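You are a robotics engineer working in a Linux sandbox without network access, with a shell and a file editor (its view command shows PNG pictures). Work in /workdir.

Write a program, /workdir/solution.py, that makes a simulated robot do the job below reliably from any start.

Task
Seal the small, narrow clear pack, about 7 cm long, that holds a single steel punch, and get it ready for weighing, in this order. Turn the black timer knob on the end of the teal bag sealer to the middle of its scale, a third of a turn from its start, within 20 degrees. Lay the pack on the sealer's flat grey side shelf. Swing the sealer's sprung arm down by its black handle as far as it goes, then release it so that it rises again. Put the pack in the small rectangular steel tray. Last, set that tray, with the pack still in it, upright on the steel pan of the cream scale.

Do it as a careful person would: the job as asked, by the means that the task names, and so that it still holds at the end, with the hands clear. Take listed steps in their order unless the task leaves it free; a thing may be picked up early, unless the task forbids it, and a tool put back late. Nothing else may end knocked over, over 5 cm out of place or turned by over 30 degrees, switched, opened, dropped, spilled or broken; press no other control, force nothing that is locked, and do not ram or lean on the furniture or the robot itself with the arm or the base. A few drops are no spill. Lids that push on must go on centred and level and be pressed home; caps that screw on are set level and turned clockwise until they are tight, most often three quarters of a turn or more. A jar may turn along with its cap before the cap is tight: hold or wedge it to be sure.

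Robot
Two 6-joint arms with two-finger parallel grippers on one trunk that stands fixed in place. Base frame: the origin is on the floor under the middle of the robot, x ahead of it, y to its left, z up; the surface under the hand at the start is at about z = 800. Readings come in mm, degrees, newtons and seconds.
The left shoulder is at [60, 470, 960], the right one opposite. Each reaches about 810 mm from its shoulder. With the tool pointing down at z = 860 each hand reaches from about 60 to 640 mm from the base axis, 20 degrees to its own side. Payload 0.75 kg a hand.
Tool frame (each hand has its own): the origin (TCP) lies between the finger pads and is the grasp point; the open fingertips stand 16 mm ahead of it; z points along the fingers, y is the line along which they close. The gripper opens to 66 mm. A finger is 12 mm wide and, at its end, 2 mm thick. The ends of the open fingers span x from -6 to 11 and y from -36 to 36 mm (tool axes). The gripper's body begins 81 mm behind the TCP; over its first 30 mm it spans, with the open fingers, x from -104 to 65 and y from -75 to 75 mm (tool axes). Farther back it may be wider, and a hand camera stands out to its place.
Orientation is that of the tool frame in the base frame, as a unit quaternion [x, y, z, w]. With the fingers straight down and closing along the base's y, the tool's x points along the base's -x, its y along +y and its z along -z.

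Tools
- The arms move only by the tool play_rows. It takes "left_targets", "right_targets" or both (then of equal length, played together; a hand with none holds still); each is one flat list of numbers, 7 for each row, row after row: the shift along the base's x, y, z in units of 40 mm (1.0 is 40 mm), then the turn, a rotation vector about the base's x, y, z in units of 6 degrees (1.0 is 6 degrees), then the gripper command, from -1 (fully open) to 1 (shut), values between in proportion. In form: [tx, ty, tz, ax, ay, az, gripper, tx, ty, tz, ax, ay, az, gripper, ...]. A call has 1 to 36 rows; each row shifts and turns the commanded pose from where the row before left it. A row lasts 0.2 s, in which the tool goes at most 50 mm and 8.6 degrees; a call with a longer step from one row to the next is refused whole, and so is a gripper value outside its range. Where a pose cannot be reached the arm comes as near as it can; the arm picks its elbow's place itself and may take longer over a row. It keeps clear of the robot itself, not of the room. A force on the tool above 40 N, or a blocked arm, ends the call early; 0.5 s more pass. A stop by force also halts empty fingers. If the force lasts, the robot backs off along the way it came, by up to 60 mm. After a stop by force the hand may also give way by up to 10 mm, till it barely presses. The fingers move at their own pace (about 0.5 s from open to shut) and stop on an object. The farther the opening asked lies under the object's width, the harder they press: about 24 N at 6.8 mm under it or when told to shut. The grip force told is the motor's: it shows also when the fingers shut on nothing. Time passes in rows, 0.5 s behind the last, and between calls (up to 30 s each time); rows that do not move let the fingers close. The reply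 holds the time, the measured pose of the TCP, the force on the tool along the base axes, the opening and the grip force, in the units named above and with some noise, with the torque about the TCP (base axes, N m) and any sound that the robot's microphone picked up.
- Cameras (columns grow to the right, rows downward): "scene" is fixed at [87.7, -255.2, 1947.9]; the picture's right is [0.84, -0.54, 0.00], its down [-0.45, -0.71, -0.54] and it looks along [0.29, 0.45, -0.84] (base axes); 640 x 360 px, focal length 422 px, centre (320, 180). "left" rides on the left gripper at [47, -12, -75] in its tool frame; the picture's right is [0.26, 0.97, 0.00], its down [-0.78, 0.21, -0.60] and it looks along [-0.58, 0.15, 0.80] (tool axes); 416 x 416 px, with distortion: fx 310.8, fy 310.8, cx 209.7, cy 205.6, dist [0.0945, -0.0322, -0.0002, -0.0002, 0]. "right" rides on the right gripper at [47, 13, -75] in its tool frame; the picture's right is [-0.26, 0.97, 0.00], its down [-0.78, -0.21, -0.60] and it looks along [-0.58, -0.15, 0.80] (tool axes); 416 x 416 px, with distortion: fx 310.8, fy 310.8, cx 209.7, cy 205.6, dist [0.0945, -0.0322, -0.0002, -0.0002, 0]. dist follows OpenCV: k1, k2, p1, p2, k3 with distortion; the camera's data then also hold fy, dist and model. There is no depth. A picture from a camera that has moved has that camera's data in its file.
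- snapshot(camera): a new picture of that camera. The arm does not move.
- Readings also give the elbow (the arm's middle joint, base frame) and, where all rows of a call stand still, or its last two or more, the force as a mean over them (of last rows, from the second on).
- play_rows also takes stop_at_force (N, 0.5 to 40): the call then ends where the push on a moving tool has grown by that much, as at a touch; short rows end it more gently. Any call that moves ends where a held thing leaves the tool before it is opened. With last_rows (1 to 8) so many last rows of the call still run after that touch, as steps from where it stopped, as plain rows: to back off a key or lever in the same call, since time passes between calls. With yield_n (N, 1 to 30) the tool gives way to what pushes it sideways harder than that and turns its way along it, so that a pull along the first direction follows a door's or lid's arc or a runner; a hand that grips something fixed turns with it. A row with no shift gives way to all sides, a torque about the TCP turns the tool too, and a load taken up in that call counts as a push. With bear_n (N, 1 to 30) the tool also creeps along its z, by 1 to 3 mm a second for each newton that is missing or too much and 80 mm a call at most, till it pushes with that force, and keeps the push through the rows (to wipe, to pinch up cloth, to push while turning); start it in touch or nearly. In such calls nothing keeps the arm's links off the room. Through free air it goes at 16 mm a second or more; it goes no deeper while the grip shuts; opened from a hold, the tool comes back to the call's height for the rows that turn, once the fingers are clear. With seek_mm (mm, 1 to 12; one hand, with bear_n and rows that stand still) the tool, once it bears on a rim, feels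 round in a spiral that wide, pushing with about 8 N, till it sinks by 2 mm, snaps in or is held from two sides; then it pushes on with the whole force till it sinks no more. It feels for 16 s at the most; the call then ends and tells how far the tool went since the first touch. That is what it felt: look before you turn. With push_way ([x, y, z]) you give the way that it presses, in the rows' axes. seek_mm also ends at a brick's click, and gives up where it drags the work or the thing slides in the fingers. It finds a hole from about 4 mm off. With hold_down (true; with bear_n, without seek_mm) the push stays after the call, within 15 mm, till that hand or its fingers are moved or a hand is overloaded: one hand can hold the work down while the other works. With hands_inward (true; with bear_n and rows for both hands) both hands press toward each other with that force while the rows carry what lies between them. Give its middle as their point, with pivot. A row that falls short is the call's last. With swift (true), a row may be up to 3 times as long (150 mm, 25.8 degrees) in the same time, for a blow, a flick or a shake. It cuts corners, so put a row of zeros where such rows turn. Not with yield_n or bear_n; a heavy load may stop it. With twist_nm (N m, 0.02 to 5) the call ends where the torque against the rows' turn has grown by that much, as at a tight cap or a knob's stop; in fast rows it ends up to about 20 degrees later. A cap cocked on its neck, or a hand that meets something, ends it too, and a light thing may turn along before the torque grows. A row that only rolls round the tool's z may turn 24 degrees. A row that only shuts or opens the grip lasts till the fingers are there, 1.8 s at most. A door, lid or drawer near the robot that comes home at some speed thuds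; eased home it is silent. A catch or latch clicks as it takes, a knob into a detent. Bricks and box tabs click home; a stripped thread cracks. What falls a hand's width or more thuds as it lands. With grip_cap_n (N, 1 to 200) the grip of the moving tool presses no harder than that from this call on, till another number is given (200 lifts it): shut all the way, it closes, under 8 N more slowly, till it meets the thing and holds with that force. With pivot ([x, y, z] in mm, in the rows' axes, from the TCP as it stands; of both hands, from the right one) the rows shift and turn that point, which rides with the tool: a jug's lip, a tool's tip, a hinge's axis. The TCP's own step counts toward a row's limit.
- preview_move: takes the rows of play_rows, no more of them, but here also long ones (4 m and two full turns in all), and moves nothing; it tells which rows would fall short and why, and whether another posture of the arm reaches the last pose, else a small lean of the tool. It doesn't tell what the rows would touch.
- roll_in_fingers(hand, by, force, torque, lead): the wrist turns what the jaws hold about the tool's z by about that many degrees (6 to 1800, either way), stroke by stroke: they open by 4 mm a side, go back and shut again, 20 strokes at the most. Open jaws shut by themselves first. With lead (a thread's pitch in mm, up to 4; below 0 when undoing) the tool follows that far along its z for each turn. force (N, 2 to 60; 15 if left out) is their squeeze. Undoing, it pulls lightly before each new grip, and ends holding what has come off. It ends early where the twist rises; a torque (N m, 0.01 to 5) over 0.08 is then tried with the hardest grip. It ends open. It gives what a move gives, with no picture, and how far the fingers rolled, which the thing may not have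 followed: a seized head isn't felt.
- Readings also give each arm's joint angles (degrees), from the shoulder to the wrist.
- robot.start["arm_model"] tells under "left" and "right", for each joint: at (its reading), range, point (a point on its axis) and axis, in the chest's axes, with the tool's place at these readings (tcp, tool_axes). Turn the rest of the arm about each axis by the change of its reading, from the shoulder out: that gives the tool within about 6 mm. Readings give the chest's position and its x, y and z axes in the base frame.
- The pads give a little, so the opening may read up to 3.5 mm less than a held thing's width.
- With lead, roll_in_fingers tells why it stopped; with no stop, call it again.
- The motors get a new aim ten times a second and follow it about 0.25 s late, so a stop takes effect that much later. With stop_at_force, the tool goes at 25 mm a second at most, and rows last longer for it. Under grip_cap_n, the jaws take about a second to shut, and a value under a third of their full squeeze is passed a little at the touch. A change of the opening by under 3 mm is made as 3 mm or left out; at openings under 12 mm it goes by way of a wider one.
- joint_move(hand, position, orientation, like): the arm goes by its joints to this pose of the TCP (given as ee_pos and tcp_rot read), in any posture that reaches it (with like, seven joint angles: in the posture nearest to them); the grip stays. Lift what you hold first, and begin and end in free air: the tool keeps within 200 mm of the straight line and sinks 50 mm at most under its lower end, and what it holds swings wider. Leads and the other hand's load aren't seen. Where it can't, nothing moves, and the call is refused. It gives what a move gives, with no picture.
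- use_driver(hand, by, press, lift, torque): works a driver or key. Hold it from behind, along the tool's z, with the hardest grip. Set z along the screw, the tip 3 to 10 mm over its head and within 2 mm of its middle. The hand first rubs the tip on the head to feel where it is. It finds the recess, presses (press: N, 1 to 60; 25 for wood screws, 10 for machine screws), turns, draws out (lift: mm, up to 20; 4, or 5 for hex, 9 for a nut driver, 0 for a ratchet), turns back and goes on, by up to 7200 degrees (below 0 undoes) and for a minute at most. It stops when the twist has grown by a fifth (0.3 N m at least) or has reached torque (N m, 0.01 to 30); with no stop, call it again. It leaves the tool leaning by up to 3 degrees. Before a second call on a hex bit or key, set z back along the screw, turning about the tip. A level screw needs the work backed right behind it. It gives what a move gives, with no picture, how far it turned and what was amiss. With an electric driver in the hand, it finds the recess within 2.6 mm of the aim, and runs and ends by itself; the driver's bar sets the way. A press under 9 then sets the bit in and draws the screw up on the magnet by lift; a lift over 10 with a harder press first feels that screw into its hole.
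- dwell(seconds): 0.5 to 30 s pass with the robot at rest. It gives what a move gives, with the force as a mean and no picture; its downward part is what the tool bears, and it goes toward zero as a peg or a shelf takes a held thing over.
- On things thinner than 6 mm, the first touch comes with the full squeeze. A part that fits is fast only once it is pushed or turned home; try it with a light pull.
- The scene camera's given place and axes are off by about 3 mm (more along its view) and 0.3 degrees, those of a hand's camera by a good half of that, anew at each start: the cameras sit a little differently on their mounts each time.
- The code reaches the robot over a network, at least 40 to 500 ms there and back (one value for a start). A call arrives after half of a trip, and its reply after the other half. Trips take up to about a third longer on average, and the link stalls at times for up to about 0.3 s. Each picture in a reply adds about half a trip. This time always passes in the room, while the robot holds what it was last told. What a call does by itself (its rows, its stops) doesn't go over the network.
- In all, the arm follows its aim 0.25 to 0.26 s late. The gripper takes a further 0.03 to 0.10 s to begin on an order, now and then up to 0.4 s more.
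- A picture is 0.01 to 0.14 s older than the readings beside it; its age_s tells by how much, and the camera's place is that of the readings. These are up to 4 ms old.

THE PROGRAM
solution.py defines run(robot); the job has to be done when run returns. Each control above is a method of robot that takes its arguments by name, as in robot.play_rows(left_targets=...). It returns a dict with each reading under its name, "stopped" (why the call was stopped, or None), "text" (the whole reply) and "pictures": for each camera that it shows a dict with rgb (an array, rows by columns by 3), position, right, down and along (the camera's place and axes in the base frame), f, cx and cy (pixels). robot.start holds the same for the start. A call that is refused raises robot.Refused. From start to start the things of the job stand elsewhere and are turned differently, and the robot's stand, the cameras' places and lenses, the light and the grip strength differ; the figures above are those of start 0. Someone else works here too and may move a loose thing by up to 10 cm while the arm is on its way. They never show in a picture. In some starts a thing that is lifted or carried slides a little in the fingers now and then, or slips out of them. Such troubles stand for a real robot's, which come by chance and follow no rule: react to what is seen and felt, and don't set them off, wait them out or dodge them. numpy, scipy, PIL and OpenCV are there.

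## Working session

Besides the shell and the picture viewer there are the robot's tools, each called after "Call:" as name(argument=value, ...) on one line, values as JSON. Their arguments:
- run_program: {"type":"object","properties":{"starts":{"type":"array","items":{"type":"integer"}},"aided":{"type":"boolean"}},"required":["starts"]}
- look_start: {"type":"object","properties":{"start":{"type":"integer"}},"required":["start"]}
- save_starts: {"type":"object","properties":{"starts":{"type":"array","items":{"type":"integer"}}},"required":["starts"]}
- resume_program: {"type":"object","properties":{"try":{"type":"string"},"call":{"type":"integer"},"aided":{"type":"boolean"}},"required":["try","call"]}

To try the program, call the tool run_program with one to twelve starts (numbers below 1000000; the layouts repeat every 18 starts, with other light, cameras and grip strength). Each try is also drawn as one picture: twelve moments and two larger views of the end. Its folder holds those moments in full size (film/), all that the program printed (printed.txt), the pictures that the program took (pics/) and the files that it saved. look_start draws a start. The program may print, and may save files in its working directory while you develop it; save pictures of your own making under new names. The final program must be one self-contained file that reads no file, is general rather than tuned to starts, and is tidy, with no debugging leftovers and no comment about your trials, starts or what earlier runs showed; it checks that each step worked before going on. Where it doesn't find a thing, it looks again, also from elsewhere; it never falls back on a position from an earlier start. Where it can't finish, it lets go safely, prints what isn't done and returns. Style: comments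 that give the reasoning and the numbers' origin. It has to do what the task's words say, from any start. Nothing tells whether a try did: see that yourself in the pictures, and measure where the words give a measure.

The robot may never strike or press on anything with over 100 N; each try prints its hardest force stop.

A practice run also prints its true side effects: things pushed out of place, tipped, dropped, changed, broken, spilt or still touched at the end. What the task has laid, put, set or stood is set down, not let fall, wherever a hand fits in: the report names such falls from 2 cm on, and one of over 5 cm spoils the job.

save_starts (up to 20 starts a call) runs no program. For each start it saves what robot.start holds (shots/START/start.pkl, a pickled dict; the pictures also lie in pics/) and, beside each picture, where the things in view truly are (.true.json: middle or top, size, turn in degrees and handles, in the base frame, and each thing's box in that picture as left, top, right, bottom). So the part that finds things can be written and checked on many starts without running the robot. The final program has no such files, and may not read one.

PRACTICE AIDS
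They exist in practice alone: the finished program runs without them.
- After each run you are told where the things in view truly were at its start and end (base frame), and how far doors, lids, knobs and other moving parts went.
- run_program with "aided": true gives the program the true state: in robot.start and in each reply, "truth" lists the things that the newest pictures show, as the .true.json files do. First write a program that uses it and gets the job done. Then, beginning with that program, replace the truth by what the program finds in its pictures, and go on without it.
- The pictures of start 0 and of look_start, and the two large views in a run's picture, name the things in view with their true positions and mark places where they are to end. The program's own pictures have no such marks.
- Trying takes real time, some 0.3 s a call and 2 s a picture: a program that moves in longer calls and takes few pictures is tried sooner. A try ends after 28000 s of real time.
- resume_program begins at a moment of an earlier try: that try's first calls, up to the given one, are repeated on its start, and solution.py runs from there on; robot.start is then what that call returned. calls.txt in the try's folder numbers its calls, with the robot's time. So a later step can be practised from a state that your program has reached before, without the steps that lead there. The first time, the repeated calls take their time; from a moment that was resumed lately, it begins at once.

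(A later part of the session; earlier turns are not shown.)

```bash
cd /workdir; cat dev/spy.py dev/show.py dev/util.py dev/data.py dev/t.py dev/tplan.py; ls runs; grep -v "^[0-9]\|^   " runs/011_14/printed.txt | cut -c1-250
```

```text
import pickle,traceback,time,sys
np.set_printoptions(suppress=True,precision=1,linewidth=250)
LOG=[];CALLS=[];JOB=[]
def chain(n=3):
    fr=sys._getframe(2);who=[]
    while fr and len(who)<n:
        if fr.f_code.co_name not in('play','send','<listcomp>','view','scene','w','follow','works','do','aim_camera'): who.append(fr.f_code.co_name)
        fr=fr.f_back
    return who
class Spy:
    def __init__(s,r): s.r=r;s.start=r.start;s.Refused=r.Refused;s.last=r.start;s.truth={t['name']:t for t in r.start.get('truth',[])};s.n=0
    def __getattr__(s,name):
        def f(**kw):
            r=getattr(s.r,name)(**kw);s.n+=1;who=chain()
            for t in r.get('truth') or []:
                o=s.truth.get(t['name']);s.truth[t['name']]=t
                if o and 'centre' in t and np.linalg.norm(np.subtract(t['centre'],o['centre']))>6 and t['name']!='sealer arm': print('   MOVED',t['name'],o['centre'],'->',t['centre'],t.get('yaw'),t.get('tilt'))
            if name=='snapshot':
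                j=JOB[0];info={n:(p.origin.copy(),p.yaw) for n,p in j.poses.items()}
                for a in j.arms.values():
                    if a.cargo: info['grip']=(a.cargo.name,a.grip.origin.copy(),a.grip.axes.copy())
                c=kw['camera'];LOG.append(dict(tag=who[0],cam=c,pic=r['pictures'][c],read={k:v for k,v in s.last.items() if k not in('pictures','truth')},truth=list(s.truth.values()),info=info));print(s.n,'snap',len(LOG)-1,c,'<'.join(who));return r
            h=kw.get('hand') or ('left' if 'left_targets' in kw else 'right')
            d=np.array(r[h+'_ee_pos'])-s.last[h+'_ee_pos'];s.last=r
            c=np.reshape(kw[h+'_targets'],(-1,7))[:,:3].sum(0)*40 if name=='play_rows' else np.array(kw['position'])-r[h+'_ee_pos'] if 'position' in kw else ''
            CALLS.append((s.n,name,h,kw,{k:v for k,v in r.items() if k not in('pictures','truth')},who))
            print(f"{s.n} {r['clock']:.1f} {h[0]} {name[:4]} {'<'.join(who[:2])}",np.array(r[h+'_ee_pos']),'cmd',c,'got',d,'f',np.array(r[h+'_wrist_force']).round(),'w',r[h+'_grip_width'],np.delete(r[h+'_joint angles'],2).round() if name=='joint_move' else '',(r['stopped'] or '')[:200],*[l for l in r['text'].split('\n') if 'hear' in l or 'short' in l or 'reach' in l])
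            return r
        return f
def fs(p): return None if p is None else f'{p.origin.round(1)} {p.yaw:.0f}'
def tr(n):
    t=JOB[0].robot.truth.get({'pack':'wrapped punch','tray':'small parts tray'}[n]);return t and f"true {t['centre']} {t.get('yaw')} tilt {t.get('tilt')}"
def hook(owner,name,say):
    g=globals();f=g[name] if owner is None else getattr(owner,name)
    def w(*a,**k):
        r=f(*a,**k)
        try: print('   >',name,say(r,*a))
        except Exception as e: print('   > hook',name,e)
        return r
    if owner is None: g[name]=w
    else: setattr(owner,name,w)
hook(None,'find_dial',lambda r,*a:f"{fs(r[0].pose)} tilt {r[0].tilt} sup {r[0].support:.2f} ptr {r[1]} true {JOB[0].robot.truth.get('sealing time dial',{}).get('now',0)-120}")
hook(None,'find_sealer',lambda r,*a:fs(r))
hook(None,'find_scale',lambda r,*a:fs(r))
hook(None,'find_handle',lambda r,v,s:s.local(r.origin))
hook(None,'find_tray_close',lambda r,*a:(r and f'{fs(r.pose)} tilt {r.tilt} sup {r.support:.2f}',tr('tray')))
hook(None,'find_packs_close',lambda r,*a:([f'{x:.2f} {fs(p)}' for x,p in r[:2]],tr('pack')))
hook(None,'find_punch_end',lambda r,*a:(r[0],round(r[1],2)))
hook(Job,'spot',lambda r,j,c,v:(c.name,[fs(p) for p in r[:3]],tr(c.name)))
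hook(Job,'seek',lambda r,j,c,g:f"{c.name} {r.hand} cost {r.cost:.1f} lean {lean(r.tool):.0f} grip {lean(r.grip):.0f} roll {np.degrees(np.arcsin(r.tool.axes[2,1])):.0f} {'' if r.goals is g else 'STOPOVER'}")
hook(Arm,'lower',lambda r,*a:f'early {r:.1f}')
hook(Job,'put',lambda r,j,*a:{n:fs(j.poses[n]) for n in('pack','tray')})
_run=run;_init=Job.__init__
def __init(s,r): _init(s,r);JOB.append(s)
Job.__init__=__init
def run(robot):
    try: _run(Spy(robot))
    except Exception: print(traceback.format_exc())
    finally: pickle.dump(LOG,open('log.pkl','wb'));pickle.dump(CALLS,open('calls.pkl','wb'))
import sys;sys.path.insert(0,'/workdir/dev')
from util import *
ims=[]
for a in sys.argv[1:]:
    r,idx=a.split(':');L=pickle.load(open(glob.glob(f'runs/{r.replace("_","_start")}')[0]+'/log.pkl','rb'))
    ims+=[lab(L[int(i)]['pic']['rgb'],f"{r} {i} {L[int(i)]['tag']}") for i in idx.split(',')]
mont(ims,min(4,len(ims)),'pics/p0.png')
import sys,pickle,glob,json,os
sys.path.insert(0,'/workdir/dev')
from mont import mont,lab
exec(''.join(open(f).read() for f in sorted(glob.glob('/workdir/src/*.py'))))
np.set_printoptions(suppress=True,precision=1,linewidth=200)
def TT(truth,name):
    l=[t for t in truth if t['name']==name];return l[0] if l else None
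def logview(l):
    c=l['cam']
    if c=='scene': return View(l['pic'])
    r=l['read'];tool=Frame(r[c+'_ee_pos'],Rotation.from_quat(r[c+'_tcp_rot']).as_matrix())
    v=View(l['pic'],tool)
    for s in(-1,1): v.hide(tool(finger_outline(s,r[c+'_grip_width'],2.5)))
    return v
def draw(v,pts,im=None,col=(0,0,255),s=1):
    if im is None:
        im=np.ascontiguousarray(v.rgb[:,:,::-1]).astype(np.uint8);im[v.free<.5,0]=120
        if s!=1: im=cv2.resize(im,None,fx=s,fy=s,interpolation=cv2.INTER_CUBIC)
    for u in v.project(np.reshape(pts,(-1,3))):
        u=(u+.5)*s-.5
        if 0<=u[0]<im.shape[1]-1 and 0<=u[1]<im.shape[0]-1: im[int(round(u[1])),int(round(u[0]))]=col
    return im
def shot(s):
    d=pickle.load(open(f'/workdir/shots/{s}/start.pkl','rb'));t=json.load(open(f'/workdir/shots/{s}/pics/000_scene.true.json'))['things']
    return d,t
def rect(v,fr,hx,hy,px):
    P=np.stack([*np.meshgrid(np.arange(-hx,hx,px),np.arange(-hy,hy,px),indexing='ij')],-1);P=np.concatenate([P,0*P[...,:1]],-1)
    return cv2.remap(v.rgb,v.project(fr(P)).astype(np.float32),None,cv2.INTER_CUBIC).clip(0,255).astype(np.uint8)
def packpose(t):
    if 'yaw' in t: return Frame.flat(t['centre'],t['yaw']+90)
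    c=np.array(t['corners'])[:,:2];c=c-c.mean(0);return Frame.flat(t['centre'],bearing(np.linalg.svd(c)[2][0]))
import sys,time;sys.path.insert(0,'/workdir/dev')
from util import *
def data(tags,pat=None):
    D=[]
    for r in sorted(glob.glob('runs/0*')):
        if not os.path.exists(r+'/log.pkl') or r<'runs/008' or (pat and not any(p in r+'$' for p in pat)): continue
        L=pickle.load(open(r+'/log.pkl','rb'))
        D+=[(r[5:].replace('start',''),i,l) for i,l in enumerate(L) if any(l['tag'].startswith(t) for t in tags)]
    return D
def believed(l,n): return Frame.flat(*l['info'][n])
import sys;sys.path.insert(0,'/workdir/dev')
from data import *
import util
ims=[]
for r,i,l in data(['watch_tray','trayheld']):
    if 'grip' not in l['info']: continue
    v=logview(l);e=believed(l,'tray');t0=time.time()
    g=Frame(*l['info']['grip'][1:]);v.hide(v.tool(g.local(grid((-36, 36), (-12, 12), (3, 34)))))
    yaws = e.yaw + np.arange(-24, 25, 4)
    image, doubt = blur(v.grey, 0.8), np.array([20, 20, 8, 10, 3, 3, 0.01])
    rough = find_trays(v, e.origin, 50, yaws, 1.5)[:2]+[(0,e)]
    fits = [fit_from_all_round(v, pose, TRAY_EDGES, image, doubt, 0.05, v.eye.axes[:, 0], 25) for _,pose in rough]
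    print(r,i,'seen %.2f'%v.sees(e(TRAY_EDGES.points)).mean(),'lean %.0f'%lean(v.tool),v.tool.local(e.origin),[('%.2f'%a,(p.origin-e.origin)[:2].round(),'%.2f'%s.support,(s.pose.origin-e.origin).round()) for (a,p),s in zip(rough,fits)])
    s=max(fits,key=lambda s:s.support)
    ims.append(lab(draw(v,s.seeming()(TRAY_EDGES.points))[:,:,::-1],f'{r} {i}'))
mont(ims,4,'pics/p0.png')
import sys,time;sys.path.insert(0,'/workdir/dev')
from util import *
def desc(p,cargo,goals,boxes):
    if p is None: return 'NONE'
    g,path=plan_placing(p.hand,p.joints,cargo,p.grip,goals,boxes)
    return f"{p.hand[0]} c{p.cost:.1f} pitch{np.degrees(np.arccos(-p.tool.axes[2,2])):.0f} ->{lean(p.grip):.0f} q4 {p.joints[4]:.0f} {'short' if abs(p.grip.origin[0])>50 else ''}"
rng=np.random.default_rng(int(sys.argv[1]))
for s in range(18):
    d,t=shot(s);k=Frame(np.array(TT(t,'sealer arm')['pivot'])-HINGE);sc=k+[283,-299,0]
    T=TT(t,'small parts tray');tray=Frame.flat(np.array(T['centre'])-10*Z,T['yaw']);P=packpose(TT(t,'wrapped punch'))+-8*Z;P=Frame.flat(P.origin,P.yaw-8)
    B={**FURNITURE,**sealer_parts(k),'scale':scale_box(sc)}
    if int(sys.argv[1]):
        while 1:
            P2=Frame.flat(P.origin+[*ring(rng.uniform(0,100),rng.uniform(0,360)),0],P.yaw+rng.uniform(-30,30));t2=Frame.flat(tray.origin+[*ring(rng.uniform(0,100),rng.uniform(0,360)),0],tray.yaw+rng.uniform(-30,30))
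            BB=[b for n,b in B.items() if n!='bench']
            if min(b.distance(x.corners()+[0,0,40*i]).min() for b in BB for x in(pack_box(P2),tray_box(t2)) for i in (0,1))>10 and tray_box(t2).distance(P2.origin)>45 and min(P2.origin[0],t2.origin[0])>k.origin[0]-40: break
        P,tray=P2,t2
    t0=time.time()
    b={**B,'tray':tray_box(tray)};g=with_onward_costs(PACK,shelf_goals(k),tray_goals(tray),b,6)
    def go(cargo,P,g,b):
        p=plan_taking(cargo,P,g,b);o=''
        if p is None:
            st=with_onward_costs(cargo,bench_goals(k,cargo,b),g,b);p=plan_taking(cargo,P,st,b);o='STOP '+desc(p,cargo,st,b)+' -> '
            if p is None: return o,None
            P=plan_placing(p.hand,p.joints,cargo,p.grip,st,b)[0];p=plan_taking(cargo,P,g,b)
        return o+desc(p,cargo,g,b),p and plan_placing(p.hand,p.joints,cargo,p.grip,g,b)[0]
    o,goal=go(PACK,P,g,b)
    if goal is not None: o+=f' at{k.local(goal.origin)[:2]} {goal.yaw:.0f} | '+go(PACK,goal,tray_goals(tray),b)[0]
    o+=' | '+go(TRAY,tray,pan_goals(sc),B)[0]
    print(s,k.origin[:2],o,'%.1fs'%(time.time()-t0),(P.origin[:2],round(P.yaw),tray.origin[:2],round(tray.yaw)) if 'NONE' in o else '',flush=True)
002_start11
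003_start0
004_start0
004_start5
006_start2
007_start2
008_start0
008_start1
008_start17
009_start3
009_start5
009_start6
009_start8
010_start11
010_start15
010_start3
010_start7
011_start12
011_start14
011_start3
011_start6grep: runs/011_14/printed.txt: No such file or directory
```

```bash
cd /workdir; for s in 3 6 12 14; do echo == $s; grep -n "find_tray_close\|> put\|MOVED\|> seek\|^[a-z]" runs/011_start$s/printed.txt | cut -c1-230 | grep -v "MOVED" ; done
```

```text
== 3
61:   > seek pack right cost 5.2 lean 35 grip 50 roll 0 
114:   > put {'pack': '[519.8  94.4 875. ] 45', 'tray': '[ 361.1 -126.5  800. ] 4'}
146:   > seek pack right cost 1.9 lean 50 grip 35 roll 0 
150:   > seek pack right cost 2.1 lean 50 grip 35 roll 0 
152:fill_tray: it found no way there; nothing moved
162:   > seek pack right cost 1.9 lean 50 grip 35 roll 0 
186:   > find_tray_close ('[ 376.9 -132.6  793.7] 8 tilt [4.4 4.3 0.7] sup 0.88', 'true [360.0, -130.0, 810.0] 5.0 tilt 0')
207:   > put {'pack': '[ 376.9 -132.6  804. ] 8', 'tray': '[ 376.9 -132.6  800. ] 8'}
211:   > find_tray_close ('[ 356.1 -121.9  801.6] 8 tilt [-0.1 -1.3 -0.4] sup 0.95', 'true [365.0, -131.0, 810.0] 5.0 tilt 0')
213:   > seek tray right cost 0.7 lean 45 grip 45 roll 0 
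216:   > find_tray_close ('[ 356.5 -120.2  800.9] 9 tilt [-0.5 -1.5 -0.4] sup 0.95', 'true [365.0, -131.0, 810.0] 5.0 tilt 0')
218:   > seek tray right cost 0.7 lean 45 grip 45 roll 0 
261:   > put {'pack': '[681.8 -95.2 874. ] 15', 'tray': '[656. -92. 870.] 30'}
265:   > find_tray_close ('[651.7 -90.6 873.4] 30 tilt [-1.1 -2.3  0. ] sup 0.91', 'true [659.0, -95.0, 880.0] 29.0 tilt 0')
== 6
62:   > seek pack right cost 5.4 lean 35 grip 50 roll 0 
122:   > put {'pack': '[516.4  95.5 875. ] 45', 'tray': '[ 417.2 -156.8  800. ] 44'}
153:   > seek pack right cost 2.3 lean 45 grip 30 roll 0 
157:   > seek pack right cost 2.3 lean 45 grip 30 roll 0 
177:fill_tray: the right arm was stopped in row 3 (right hand): the force on the tool passed its limit at 40 N (the readings are from after the stop); the commanded pose is now the measured one
190:   > seek pack right cost 2.8 lean 50 grip 50 roll 0 
228:   > find_tray_close ('[ 455.8 -172.2  778.4] 40 tilt [ 4.1 -5.4 -0.9] sup 0.88', 'true [419.0, -160.0, 810.0] -135.0 tilt 0')
249:   > put {'pack': '[ 455.8 -172.2  804. ] 48', 'tray': '[ 455.8 -172.2  800. ] 40'}
256:   > find_tray_close ('[ 425.3 -166.4  808.9] 42 tilt [ 4.3  1.4 -0.4] sup 0.96', 'true [423.0, -163.0, 810.0] -135.0 tilt 0')
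258:   > seek tray right cost 1.9 lean 40 grip 40 roll 0 
261:   > find_tray_close ('[ 426.1 -165.4  806.7] 43 tilt [ 3.5  2.7 -0.4] sup 0.99', 'true [423.0, -163.0, 810.0] -135.0 tilt 0')
263:   > seek tray right cost 1.9 lean 40 grip 40 roll 0 
306:   > put {'pack': '[ 674.1 -113.4  874. ] -25', 'tray': '[ 656. -100.  870.] -30'}
310:   > find_tray_close ('[ 646.5 -101.4  872.8] -31 tilt [2.9 2.1 0. ] sup 0.91', 'true [647.0, -92.0, 880.0] 150.0 tilt 0')
== 12
68:   > find_tray_close ('[455.9 -10.5 803.4] 156 tilt [-2.9  2.2 -0. ] sup 0.99', 'true [460.0, -13.0, 810.0] -26.0 tilt 0')
86:   > seek pack left cost 0.5 lean 25 grip 25 roll 0 
140:   > put {'pack': '[553.8 314.3 875. ] 75', 'tray': '[455.9 -10.5 800. ] 156'}
175:   > seek pack left cost 0.2 lean 25 grip 25 roll 0 
179:   > seek pack left cost 0.1 lean 25 grip 25 roll 0 
220:   > find_tray_close ('[455.4  -9.7 799.4] 156 tilt [-3.8  2.6 -0.5] sup 1.00', 'true [460.0, -13.0, 810.0] -26.0 tilt 0')
239:   > put {'pack': '[455.4  -9.7 804. ] -24', 'tray': '[455.4  -9.7 800. ] 156'}
244:   > find_tray_close ('[454.9 -10.1 802.9] 156 tilt [-3.8  2.9 -0. ] sup 0.99', 'true [460.0, -13.0, 810.0] -26.0 tilt 0')
246:   > seek tray left cost 0.6 lean 40 grip 40 roll 0 
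249:   > find_tray_close ('[455.2 -10.6 803. ] 156 tilt [-3.7  2.7  0. ] sup 0.98', 'true [460.0, -13.0, 810.0] -26.0 tilt 0')
251:   > seek tray left cost 0.5 lean 40 grip 40 roll 0 
295:   > put {'pack': '[659.3  99.1 874. ] -45', 'tray': '[652.  96. 870.] 135'}
300:   > find_tray_close ('[650.9  87.  875. ] 135 tilt [-3.8 -0.2 -0. ] sup 0.93', 'true [653.0, 87.0, 880.0] -47.0 tilt 0')
== 14
62:   > seek pack right cost 1.3 lean 30 grip 30 roll 0 
101:   > put {'pack': '[471.8  34.7 875. ] 60', 'tray': '[ 420.6 -171.2  800. ] 140'}
133:   > seek pack right cost 0.3 lean 30 grip 30 roll 0 
137:   > seek pack right cost 0.3 lean 30 grip 30 roll 0 
162:   > find_tray_close (None, 'true [419.0, -167.0, 810.0] -42.0 tilt 0')
165:fill_tray: the tray is not to be found with the pack in hand
185:   > put {'pack': '[478.9  35.1 875. ] 45', 'tray': '[ 420.6 -171.2  800. ] 140'}
197:   > seek pack right cost 0.4 lean 35 grip 35 roll 0 
222:   > find_tray_close (None, 'true [419.0, -167.0, 810.0] -42.0 tilt 0')
225:fill_tray: the tray is not to be found with the pack in hand
244:   > put {'pack': '[485.   33.2 875. ] 32', 'tray': '[ 420.6 -171.2  800. ] 140'}
257:   > seek pack right cost 0.3 lean 35 grip 35 roll 0 
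272:fill_tray: the fingers missed the pack
285:   > seek pack right cost 0.5 lean 35 grip 35 roll 0 
300:fill_tray: the fingers missed the pack
313:   > seek pack right cost 0.4 lean 35 grip 35 roll 0 
328:fill_tray: the fingers missed the pack
```

```bash
cd /workdir; ls runs/011_start6; sed -n '/find_handle/,$p' runs/011_start6/printed.txt | cut -c1-200 | sed -n 18,135p
```

```text
calls.pkl
calls.txt
film
film.png
log.pkl
pics
printed.txt
solution.py
116 182.1 l join go<park [ 305.4  469.  1156.2] cmd [-6.3  0.8  4.7] got [-157.3  268.8   45.9] f [12. -0.  9.] w 0.1 [  0. -19.  91.   0. 108.  -0.] 
117 snap 14 scene views<seal<<lambda>
118 185.0 r join go<watch_pack [466.8  19.  897.6] cmd [ 3.1  4.7 11.6] got [ 164.9  488.8 -258.4] f [-16. -17.   0.] w 65.8 [ 47.  40.  67.  16.  41. -26.] 
119 snap 15 right watch_pack<seek<seal
   > find_packs_close (['1.07 [499.3  94.7 875. ] 65', '0.61 [511.  116.3 875. ] 95'], 'true [506.0, 122.0, 890.0] None tilt None')
   > seek pack right cost 2.3 lean 45 grip 30 roll 0 
120 186.8 r join go<watch_pack [463.7  19.1 897.3] cmd [ 0.8  2.9 31.7] got [-3.1  0.1 -0.3] f [19. 18. -1.] w 65.8 [ 47.  40.  68.  15.  40. -26.] 
121 snap 16 right watch_pack<seek<fill_tray
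   > find_packs_close (['1.06 [498.4  94.  875. ] 65', '0.50 [517.6 131.5 875. ] 105'], 'true [506.0, 122.0, 890.0] None tilt None')
   > seek pack right cost 2.3 lean 45 grip 30 roll 0 
122 188.9 r join go<take [ 490.1   82.1 1051.8] cmd [-1.1  1.7 13.5] got [ 26.4  63.  154.5] f [-20. -24.  -7.] w 65.8 [ 49.  41.  45.  17.  42. -24.] 
123 190.1 r join go<take [494.7  86.2 932. ] cmd [0.3 0.6 5.6] got [   4.6    4.1 -119.8] f [2. 3. 5.] w 65.8 [ 49.  51.  45.  17.  42. -24.] 
124 191.1 r play open<take [494.6  86.1 929.2] cmd [0. 0. 0.] got [-0.1 -0.1 -2.8] f [-4. -5.  2.] w 65.8  
125 192.5 r play lower<take [495.5  86.5 915.6] cmd [  0.3   0.6 -15.8] got [  0.9   0.4 -13.6] f [5. 6. 6.] w 65.8  
126 193.8 r play lower<take [494.2  86.2 898.3] cmd [ -0.9   0.1 -16.9] got [ -1.3  -0.3 -17.3] f [7. 5. 6.] w 65.8  
127 194.8 r play press_down<lower [493.6  85.9 893.8] cmd [ 0.  0. -3.] got [-0.6 -0.3 -4.5] f [3. 4. 6.] w 65.8  
128 195.8 r play press_down<lower [493.8  86.2 892.5] cmd [ 0.  0. -3.] got [ 0.2  0.3 -1.3] f [4. 4. 6.] w 65.8  
129 196.8 r play press_down<lower [493.9  86.3 889.1] cmd [ 0.  0. -3.] got [ 0.1  0.1 -3.4] f [6. 6. 6.] w 65.8  
130 197.7 r play press_down<lower [493.7  86.2 887.1] cmd [ 0.  0. -3.] got [-0.2 -0.1 -2. ] f [-1. -1.  6.] w 65.8  
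131 198.7 r play press_down<lower [494.4  86.6 887.3] cmd [ 0.  0. -3.] got [0.7 0.4 0.2] f [ 0. -1.  7.] w 65.8  
132 199.8 r play press_down<lower [495.   87.6 886.9] cmd [ 0.  0. -3.] got [ 0.6  1.  -0.4] f [4. 5. 8.] w 65.8  
133 200.8 r play lower<take [495.   87.1 886.6] cmd [0.  0.  9.4] got [ 0.  -0.5 -0.3] f [-6. -7.  3.] w 65.9  
   > lower early -3.7
134 snap 17 right punch_offset<take<pick_up
   > find_punch_end (array([18. , -1.6]), np.float64(0.64))
135 202.7 r play take<pick_up [494.6  86.8 907. ] cmd [ 3.1  1.8 55.1] got [-0.4 -0.3 20.4] f [-3. -4. -9.] w 65.8  
136 203.9 r play reach<take [503.3 101.8 913.7] cmd [  6.6  15.5 -23.8] got [ 8.7 15.   6.7] f [-24. -26.  -3.] w 65.8  
137 204.9 r play lower<take [504.8 102.6 914.9] cmd [0.8 0.8 0.9] got [1.5 0.8 1.2] f [-24. -28.  -3.] w 65.8  
138 206.4 r play lower<take [502.3 103.9 905.2] cmd [-0.8  0.4 13.4] got [-2.5  1.3 -9.7] f [-18. -20.  -4.] w 65.8  stopped in row 3 (right hand): the force on the tool passed its limit at 40 N (the 
fill_tray: the right arm was stopped in row 3 (right hand): the force on the tool passed its limit at 40 N (the readings are from after the stop); the commanded pose is now the measured one
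139 207.5 r play open<back_off [502.5 104.  905.7] cmd [0. 0. 0.] got [0.2 0.1 0.5] f [-17. -19.  -4.] w 65.8  
140 209.5 r play reach<back_off [497.3  90.3 975.4] cmd [ -6.8 -18.   85.1] got [ -5.2 -13.7  69.7] f [23. 26.  0.] w 65.8  
141 210.8 r play reach<back_off [495.2  86.  959. ] cmd [ -1.4  -1.7 -41.2] got [ -2.1  -4.3 -16.4] f [ 9. 11.  6.] w 65.8  
142 213.2 r join go<park [ 305.  -470.6 1156.8] cmd [-5.9 -0.9  4.1] got [-190.2 -556.6  197.8] f [11.  1.  9.] w 65.8 [ -0. -19.  91.   0. 108.  -0.] 
143 snap 18 scene views<survey<<lambda>
   > find_sealer [372.3 206.9 800. ] -0
   > find_scale [ 656. -100.  800.] 0
   > spot ('tray', ['[ 417.2 -156.8  800. ] 44'], 'true [419.0, -160.0, 810.0] -135.0 tilt 0')
   > spot ('pack', ['[512.5 122.4 875. ] 53'], 'true [506.0, 122.0, 890.0] None tilt None')
144 219.8 r join go<watch_pack [465.   61.4 921. ] cmd [ 2.7  4.4 13. ] got [ 160.   532.  -235.8] f [-15. -23.  -2.] w 65.8 [53. 46. 52. -0. 48.  0.] 
145 snap 19 right watch_pack<seek<fill_tray
   > find_packs_close (['1.23 [505.6  99.3 875. ] 68', '0.55 [521.8 117.6 875. ] 13'], 'true [506.0, 122.0, 890.0] None tilt None')
   > seek pack right cost 2.8 lean 50 grip 50 roll 0 
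146 222.5 r join go<take [ 567.1   73.9 1011. ] cmd [ 1.5  0.5 14.9] got [102.1  12.5  90. ] f [-13. -19.   4.] w 65.8 [ 51.  48.  49. -51.  20.  48.] 
147 224.5 r join go<take [ 533.   126.4 1035.2] cmd [ 0.6 -0.2 14.1] got [-34.1  52.5  24.2] f [-10.  -6.   8.] w 65.8 [  49.   50.   47. -103.   -9.   98.] 
148 226.5 r join go<take [503.5  93.4 930.7] cmd [ 2.6  0.2 11.8] got [ -29.5  -33.  -104.5] f [-14. -13.  -0.] w 65.8 [  48.   52.   45. -155.  -37.  146.] 
149 227.5 r play open<take [503.6  93.3 930.6] cmd [0. 0. 0.] got [ 0.1 -0.1 -0.1] f [-12. -12.  -0.] w 65.8  
150 228.9 r play lower<take [504.   93.  912.7] cmd [ -0.5  -0.8 -23.4] got [  0.4  -0.3 -17.9] f [6. 6. 5.] w 65.8  
151 230.2 r play lower<take [503.4  93.  900.8] cmd [ -2.8   2.3 -11.9] got [ -0.6   0.  -11.9] f [6. 6. 6.] w 65.8  
152 231.2 r play press_down<lower [503.5  93.4 898. ] cmd [ 0.  0. -3.] got [ 0.1  0.4 -2.8] f [7. 6. 5.] w 65.8  
153 232.2 r play press_down<lower [503.9  93.9 897.7] cmd [ 0.  0. -3.] got [ 0.4  0.5 -0.3] f [3. 3. 6.] w 65.8  
154 233.2 r play press_down<lower [504.2  94.6 897.6] cmd [ 0.  0. -3.] got [ 0.3  0.7 -0.1] f [10. 10.  7.] w 65.8  
155 234.2 r play press_down<lower [504.4  95.  897.5] cmd [ 0.  0. -3.] got [ 0.2  0.4 -0.1] f [10.  9.  9.] w 65.8  
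156 235.2 r play lower<take [504.1  94.1 897.4] cmd [ 0.   0.  11.7] got [-0.3 -0.9 -0.1] f [-5. -7.  2.] w 65.8  
   > lower early 7.6
157 snap 20 right punch_offset<take<pick_up
   > find_punch_end (array([ 9. , -3.2]), np.float64(0.72))
158 237.1 r play take<pick_up [503.5  92.5 918. ] cmd [ 2.4  1.3 56.2] got [-0.6 -1.6 20.6] f [-3. -4. -9.] w 65.8  
159 238.1 r play reach<take [510.5  99.5 925.6] cmd [  8.2   4.6 -24.6] got [7.  7.  7.6] f [-24. -24.  -2.] w 65.8  
160 239.3 r play lower<take [510.2 100.6 910.8] cmd [ -3.9   2.  -20.1] got [ -0.3   1.1 -14.8] f [2. 2. 5.] w 65.8  
161 240.5 r play lower<take [510.3 101.  901.1] cmd [  0.2   0.4 -10.6] got [ 0.1  0.4 -9.7] f [6. 7. 6.] w 65.8  
162 241.5 r play press_down<lower [509.8 101.6 898.7] cmd [ 0.  0. -3.] got [-0.5  0.6 -2.4] f [6. 7. 6.] w 65.8  
163 242.5 r play press_down<lower [510.5 102.3 897.8] cmd [ 0.  0. -3.] got [ 0.7  0.7 -0.9] f [14. 14.  7.] w 65.8  
164 243.6 r play press_down<lower [510.7 102.7 897.7] cmd [ 0.  0. -3.] got [ 0.2  0.4 -0.1] f [12. 12.  8.] w 65.8  
165 244.6 r play lower<take [510.7 101.9 897.5] cmd [0.  0.  8.6] got [ 0.  -0.8 -0.2] f [-7. -8.  2.] w 65.8  
   > lower early 7.8
166 snap 21 right punch_offset<take<pick_up
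   > find_punch_end (array([0. , 1.2]), np.float64(0.61))
   MOVED wrapped punch [506.0, 122.0, 890.0] -> [482.0, 131.0, 890.0] None None
167 249.4 r play shut<take [497.4 111.6 898.8] cmd [0. 0. 0.] got [-13.3   9.7   1.3] f [0. 5. 6.] w 21.4  
168 250.3 r play shut<take [497.3 111.6 898.8] cmd [0. 0. 0.] got [-0.1  0.   0. ] f [1. 4. 5.] w 21.3  
   MOVED wrapped punch [482.0, 131.0, 890.0] -> [497.0, 119.0, 927.0] None None
169 252.3 r play reach<take [510.1  99.9 937.4] cmd [ 3.3 -2.9 75.1] got [ 12.8 -11.7  38.6] f [-6. -5. -8.] w 13.4  
   MOVED wrapped punch [497.0, 119.0, 927.0] -> [418.0, -54.0, 927.0] None None
170 255.3 r play reach<watch_tray [438.1 -77.7 936.2] cmd [ -75.2 -178.9  -24.1] got [ -72.  -177.6   -1.2] f [12. 10. -4.] w 13.4  
   MOVED wrapped punch [418.0, -54.0, 927.0] -> [343.0, -232.0, 926.0] None None
171 258.3 r play reach<watch_tray [ 364.4 -255.6  936. ] cmd [ -74.1 -178.3  -12.4] got [ -73.7 -177.9   -0.2] f [14.  5. -4.] w 13.3  
   MOVED wrapped punch [343.0, -232.0, 926.0] -> [342.0, -231.0, 880.0] None None
172 259.7 r play reach<watch_tray [ 364.2 -257.   886.9] cmd [  1.5  -0.7 -59.2] got [ -0.2  -1.4 -49.1] f [4. 0. 4.] w 13.3  
173 snap 22 right watch_tray<fill_tray<<lambda>
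   > find_tray_close ('[ 455.8 -172.2  778.4] 40 tilt [ 4.1 -5.4 -0.9] sup 0.88', 'true [419.0, -160.0, 810.0] -135.0 tilt 0')
   > find_packs_close (['0.39 [ 439.5 -156.9  797.9] 44', '0.04 [ 497.6 -164.7  797.9] 29'], 'true [342.0, -231.0, 880.0] None tilt None')
   MOVED wrapped punch [342.0, -231.0, 880.0] -> [390.0, -189.0, 880.0] None None
174 263.4 r play reach<put [ 407.1 -218.2  885.1] cmd [47.4 42.8  4.7] got [42.9 38.8 -1.8] f [-10.  -6.   2.] w 13.3  
   MOVED wrapped punch [390.0, -189.0, 880.0] -> [439.0, -148.0, 882.0] None None
175 265.0 r play reach<put [ 450.3 -177.7  884.5] cmd [42.8 40.6  1.2] got [43.2 40.5 -0.6] f [-9. -9.  3.] w 13.3  
   MOVED wrapped punch [439.0, -148.0, 882.0] -> [441.0, -145.0, 858.0] None None
176 266.3 r play reach<put [ 451.  -176.4  858.2] cmd [ -4.3  -1.2 -31.8] got [  0.7   1.3 -26.3] f [3. 3. 6.] w 13.3  
   MOVED wrapped punch [441.0, -145.0, 858.0] -> [442.0, -147.0, 842.0] None None
177 267.8 r play lower<put [ 452.1 -178.4  842. ] cmd [  1.7  -2.1 -15.9] got [  1.1  -2.  -16.2] f [1. 2. 6.] w 13.3  
   MOVED wrapped punch [442.0, -147.0, 842.0] -> [441.0, -147.0, 829.0] None None
178 269.1 r play lower<put [ 450.6 -177.9  827.7] cmd [ -1.    1.9 -12.7] got [ -1.5   0.5 -14.3] f [-0. -1.  6.] w 13.4  
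179 270.1 r play press_down<lower [ 450.7 -177.8  825.4] cmd [ 0.  0. -3.] got [ 0.1  0.1 -2.3] f [-1. -0.  6.] w 13.3  
180 271.1 r play press_down<lower [ 450.6 -177.8  822.4] cmd [ 0.  0. -3.] got [-0.1  0.  -3. ] f [-1. -2.  6.] w 13.3  
181 272.1 r play press_down<lower [ 450.3 -177.8  820.2] cmd [ 0.  0. -3.] got [-0.3  0.  -2.2] f [-1. -2.  7.] w 13.4  
182 273.1 r play press_down<lower [ 450.8 -177.3  818.7] cmd [ 0.  0. -3.] got [ 0.5  0.5 -1.5] f [-3. -3.  9.] w 13.4  
183 274.1 r play press_down<lower [ 451.  -176.6  818.1] cmd [ 0.  0. -3.] got [ 0.2  0.7 -0.6] f [-4. -3. 10.] w 13.4  
184 275.1 r play lower<put [ 450.4 -176.6  818.3] cmd [0.  0.  7.7] got [-0.6  0.   0.2] f [-0. -1.  1.] w 13.5  
   > lower early -0.8
185 276.3 r play open<put [ 449.4 -175.9  818.6] cmd [0. 0. 0.] got [-1.   0.7  0.3] f [1. 1. 2.] w 30.2  
186 278.3 r play reach<put [ 448.5 -176.3  867.8] cmd [ 4.   2.6 64.9] got [-0.9 -0.4 49.2] f [-1. -2. -8.] w 30.5  
   > put {'pack': '[ 455.8 -172.2  804. ] 48', 'tray': '[ 455.8 -172.2  800. ] 40'}
187 279.7 r play open<watch_tray [ 449.7 -176.5  869.4] cmd [0. 0. 0.] got [ 1.2 -0.2  1.6] f [ 3.  0. -9.] w 66.0  
188 281.1 r join go<watch_tray [ 456.5 -171.3  953.8] cmd [ 0.8 -0.3 18.2] got [ 6.8  5.2 84.4] f [ 9.  5. -6.] w 66.0 [ 32.   8. 122. -56. -15.  44.] 
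189 282.8 r join go<watch_tray [ 543.3 -250.6  923.2] cmd [5.  0.6 8.3] got [ 86.8 -79.3 -30.6] f [-14.  -8.   1.] w 66.0 [ 28.  17. 106. -30.  17. -10.] 
190 284.5 r join go<watch_tray [ 538.  -282.5  886.1] cmd [4.2 1.1 7.5] got [ -5.3 -31.9 -37.1] f [-17.  -7.  -2.] w 66.0 [ 23.  26.  89.  -6.  49. -62.] 
191 286.1 r join go<watch_tray [ 498.2 -255.7  893.3] cmd [3.3 1.6 7.6] got [-39.8  26.8   7.2] f [-22.  -6.  -4.] w 66.0 [  19.   35.   72.   19.   80. -115.] 
192 snap 23 right watch_tray<seek<fill_tray
   > find_tray_close ('[ 425.3 -166.4  808.9] 42 tilt [ 4.3  1.4 -0.4] sup 0.96', 'true [423.0, -163.0, 810.0] -135.0 tilt 0')
   > find_packs_close (['1.15 [ 442.  -145.2  821.7] 46', '0.04 [ 430.8 -176.8  821.7] 76'], 'true [439.0, -149.0, 820.0] None tilt None')
   > seek tray right cost 1.9 lean 40 grip 40 roll 0 
193 289.5 r join go<watch_tray [ 471.9 -247.3  893.9] cmd [ 1.   2.9 20.1] got [-26.3   8.4   0.6] f [20.  7.  0.] w 66.0 [  21.   31.   79.   19.   78. -117.] 
194 snap 24 right watch_tray<seek<weigh
   > find_tray_close ('[ 426.1 -165.4  806.7] 43 tilt [ 3.5  2.7 -0.4] sup 0.99', 'true [423.0, -163.0, 810.0] -135.0 tilt 0')
   > find_packs_close (['1.13 [ 441.1 -146.9  818.1] 48', '0.01 [ 431.4 -184.3  818.1] 78'], 'true [439.0, -149.0, 820.0] None tilt None')
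   > seek tray right cost 1.9 lean 40 grip 40 roll 0 
195 292.6 r join go<take [ 475.1 -246.7  972.4] cmd [ 0.4  0.9 22.6] got [ 3.2  0.6 78.5] f [ 1. -0. -7.] w 66.0 [  21.   21.   79.   19.   78. -117.] 
196 293.9 r join go<take [ 386.3 -211.4  861.5] cmd [-1.1  1.9  0.7] got [ -88.8   35.3 -110.9] f [5. 1. 6.] w 66.0 [  22.   30.   96.   38.   75. -129.] 
```

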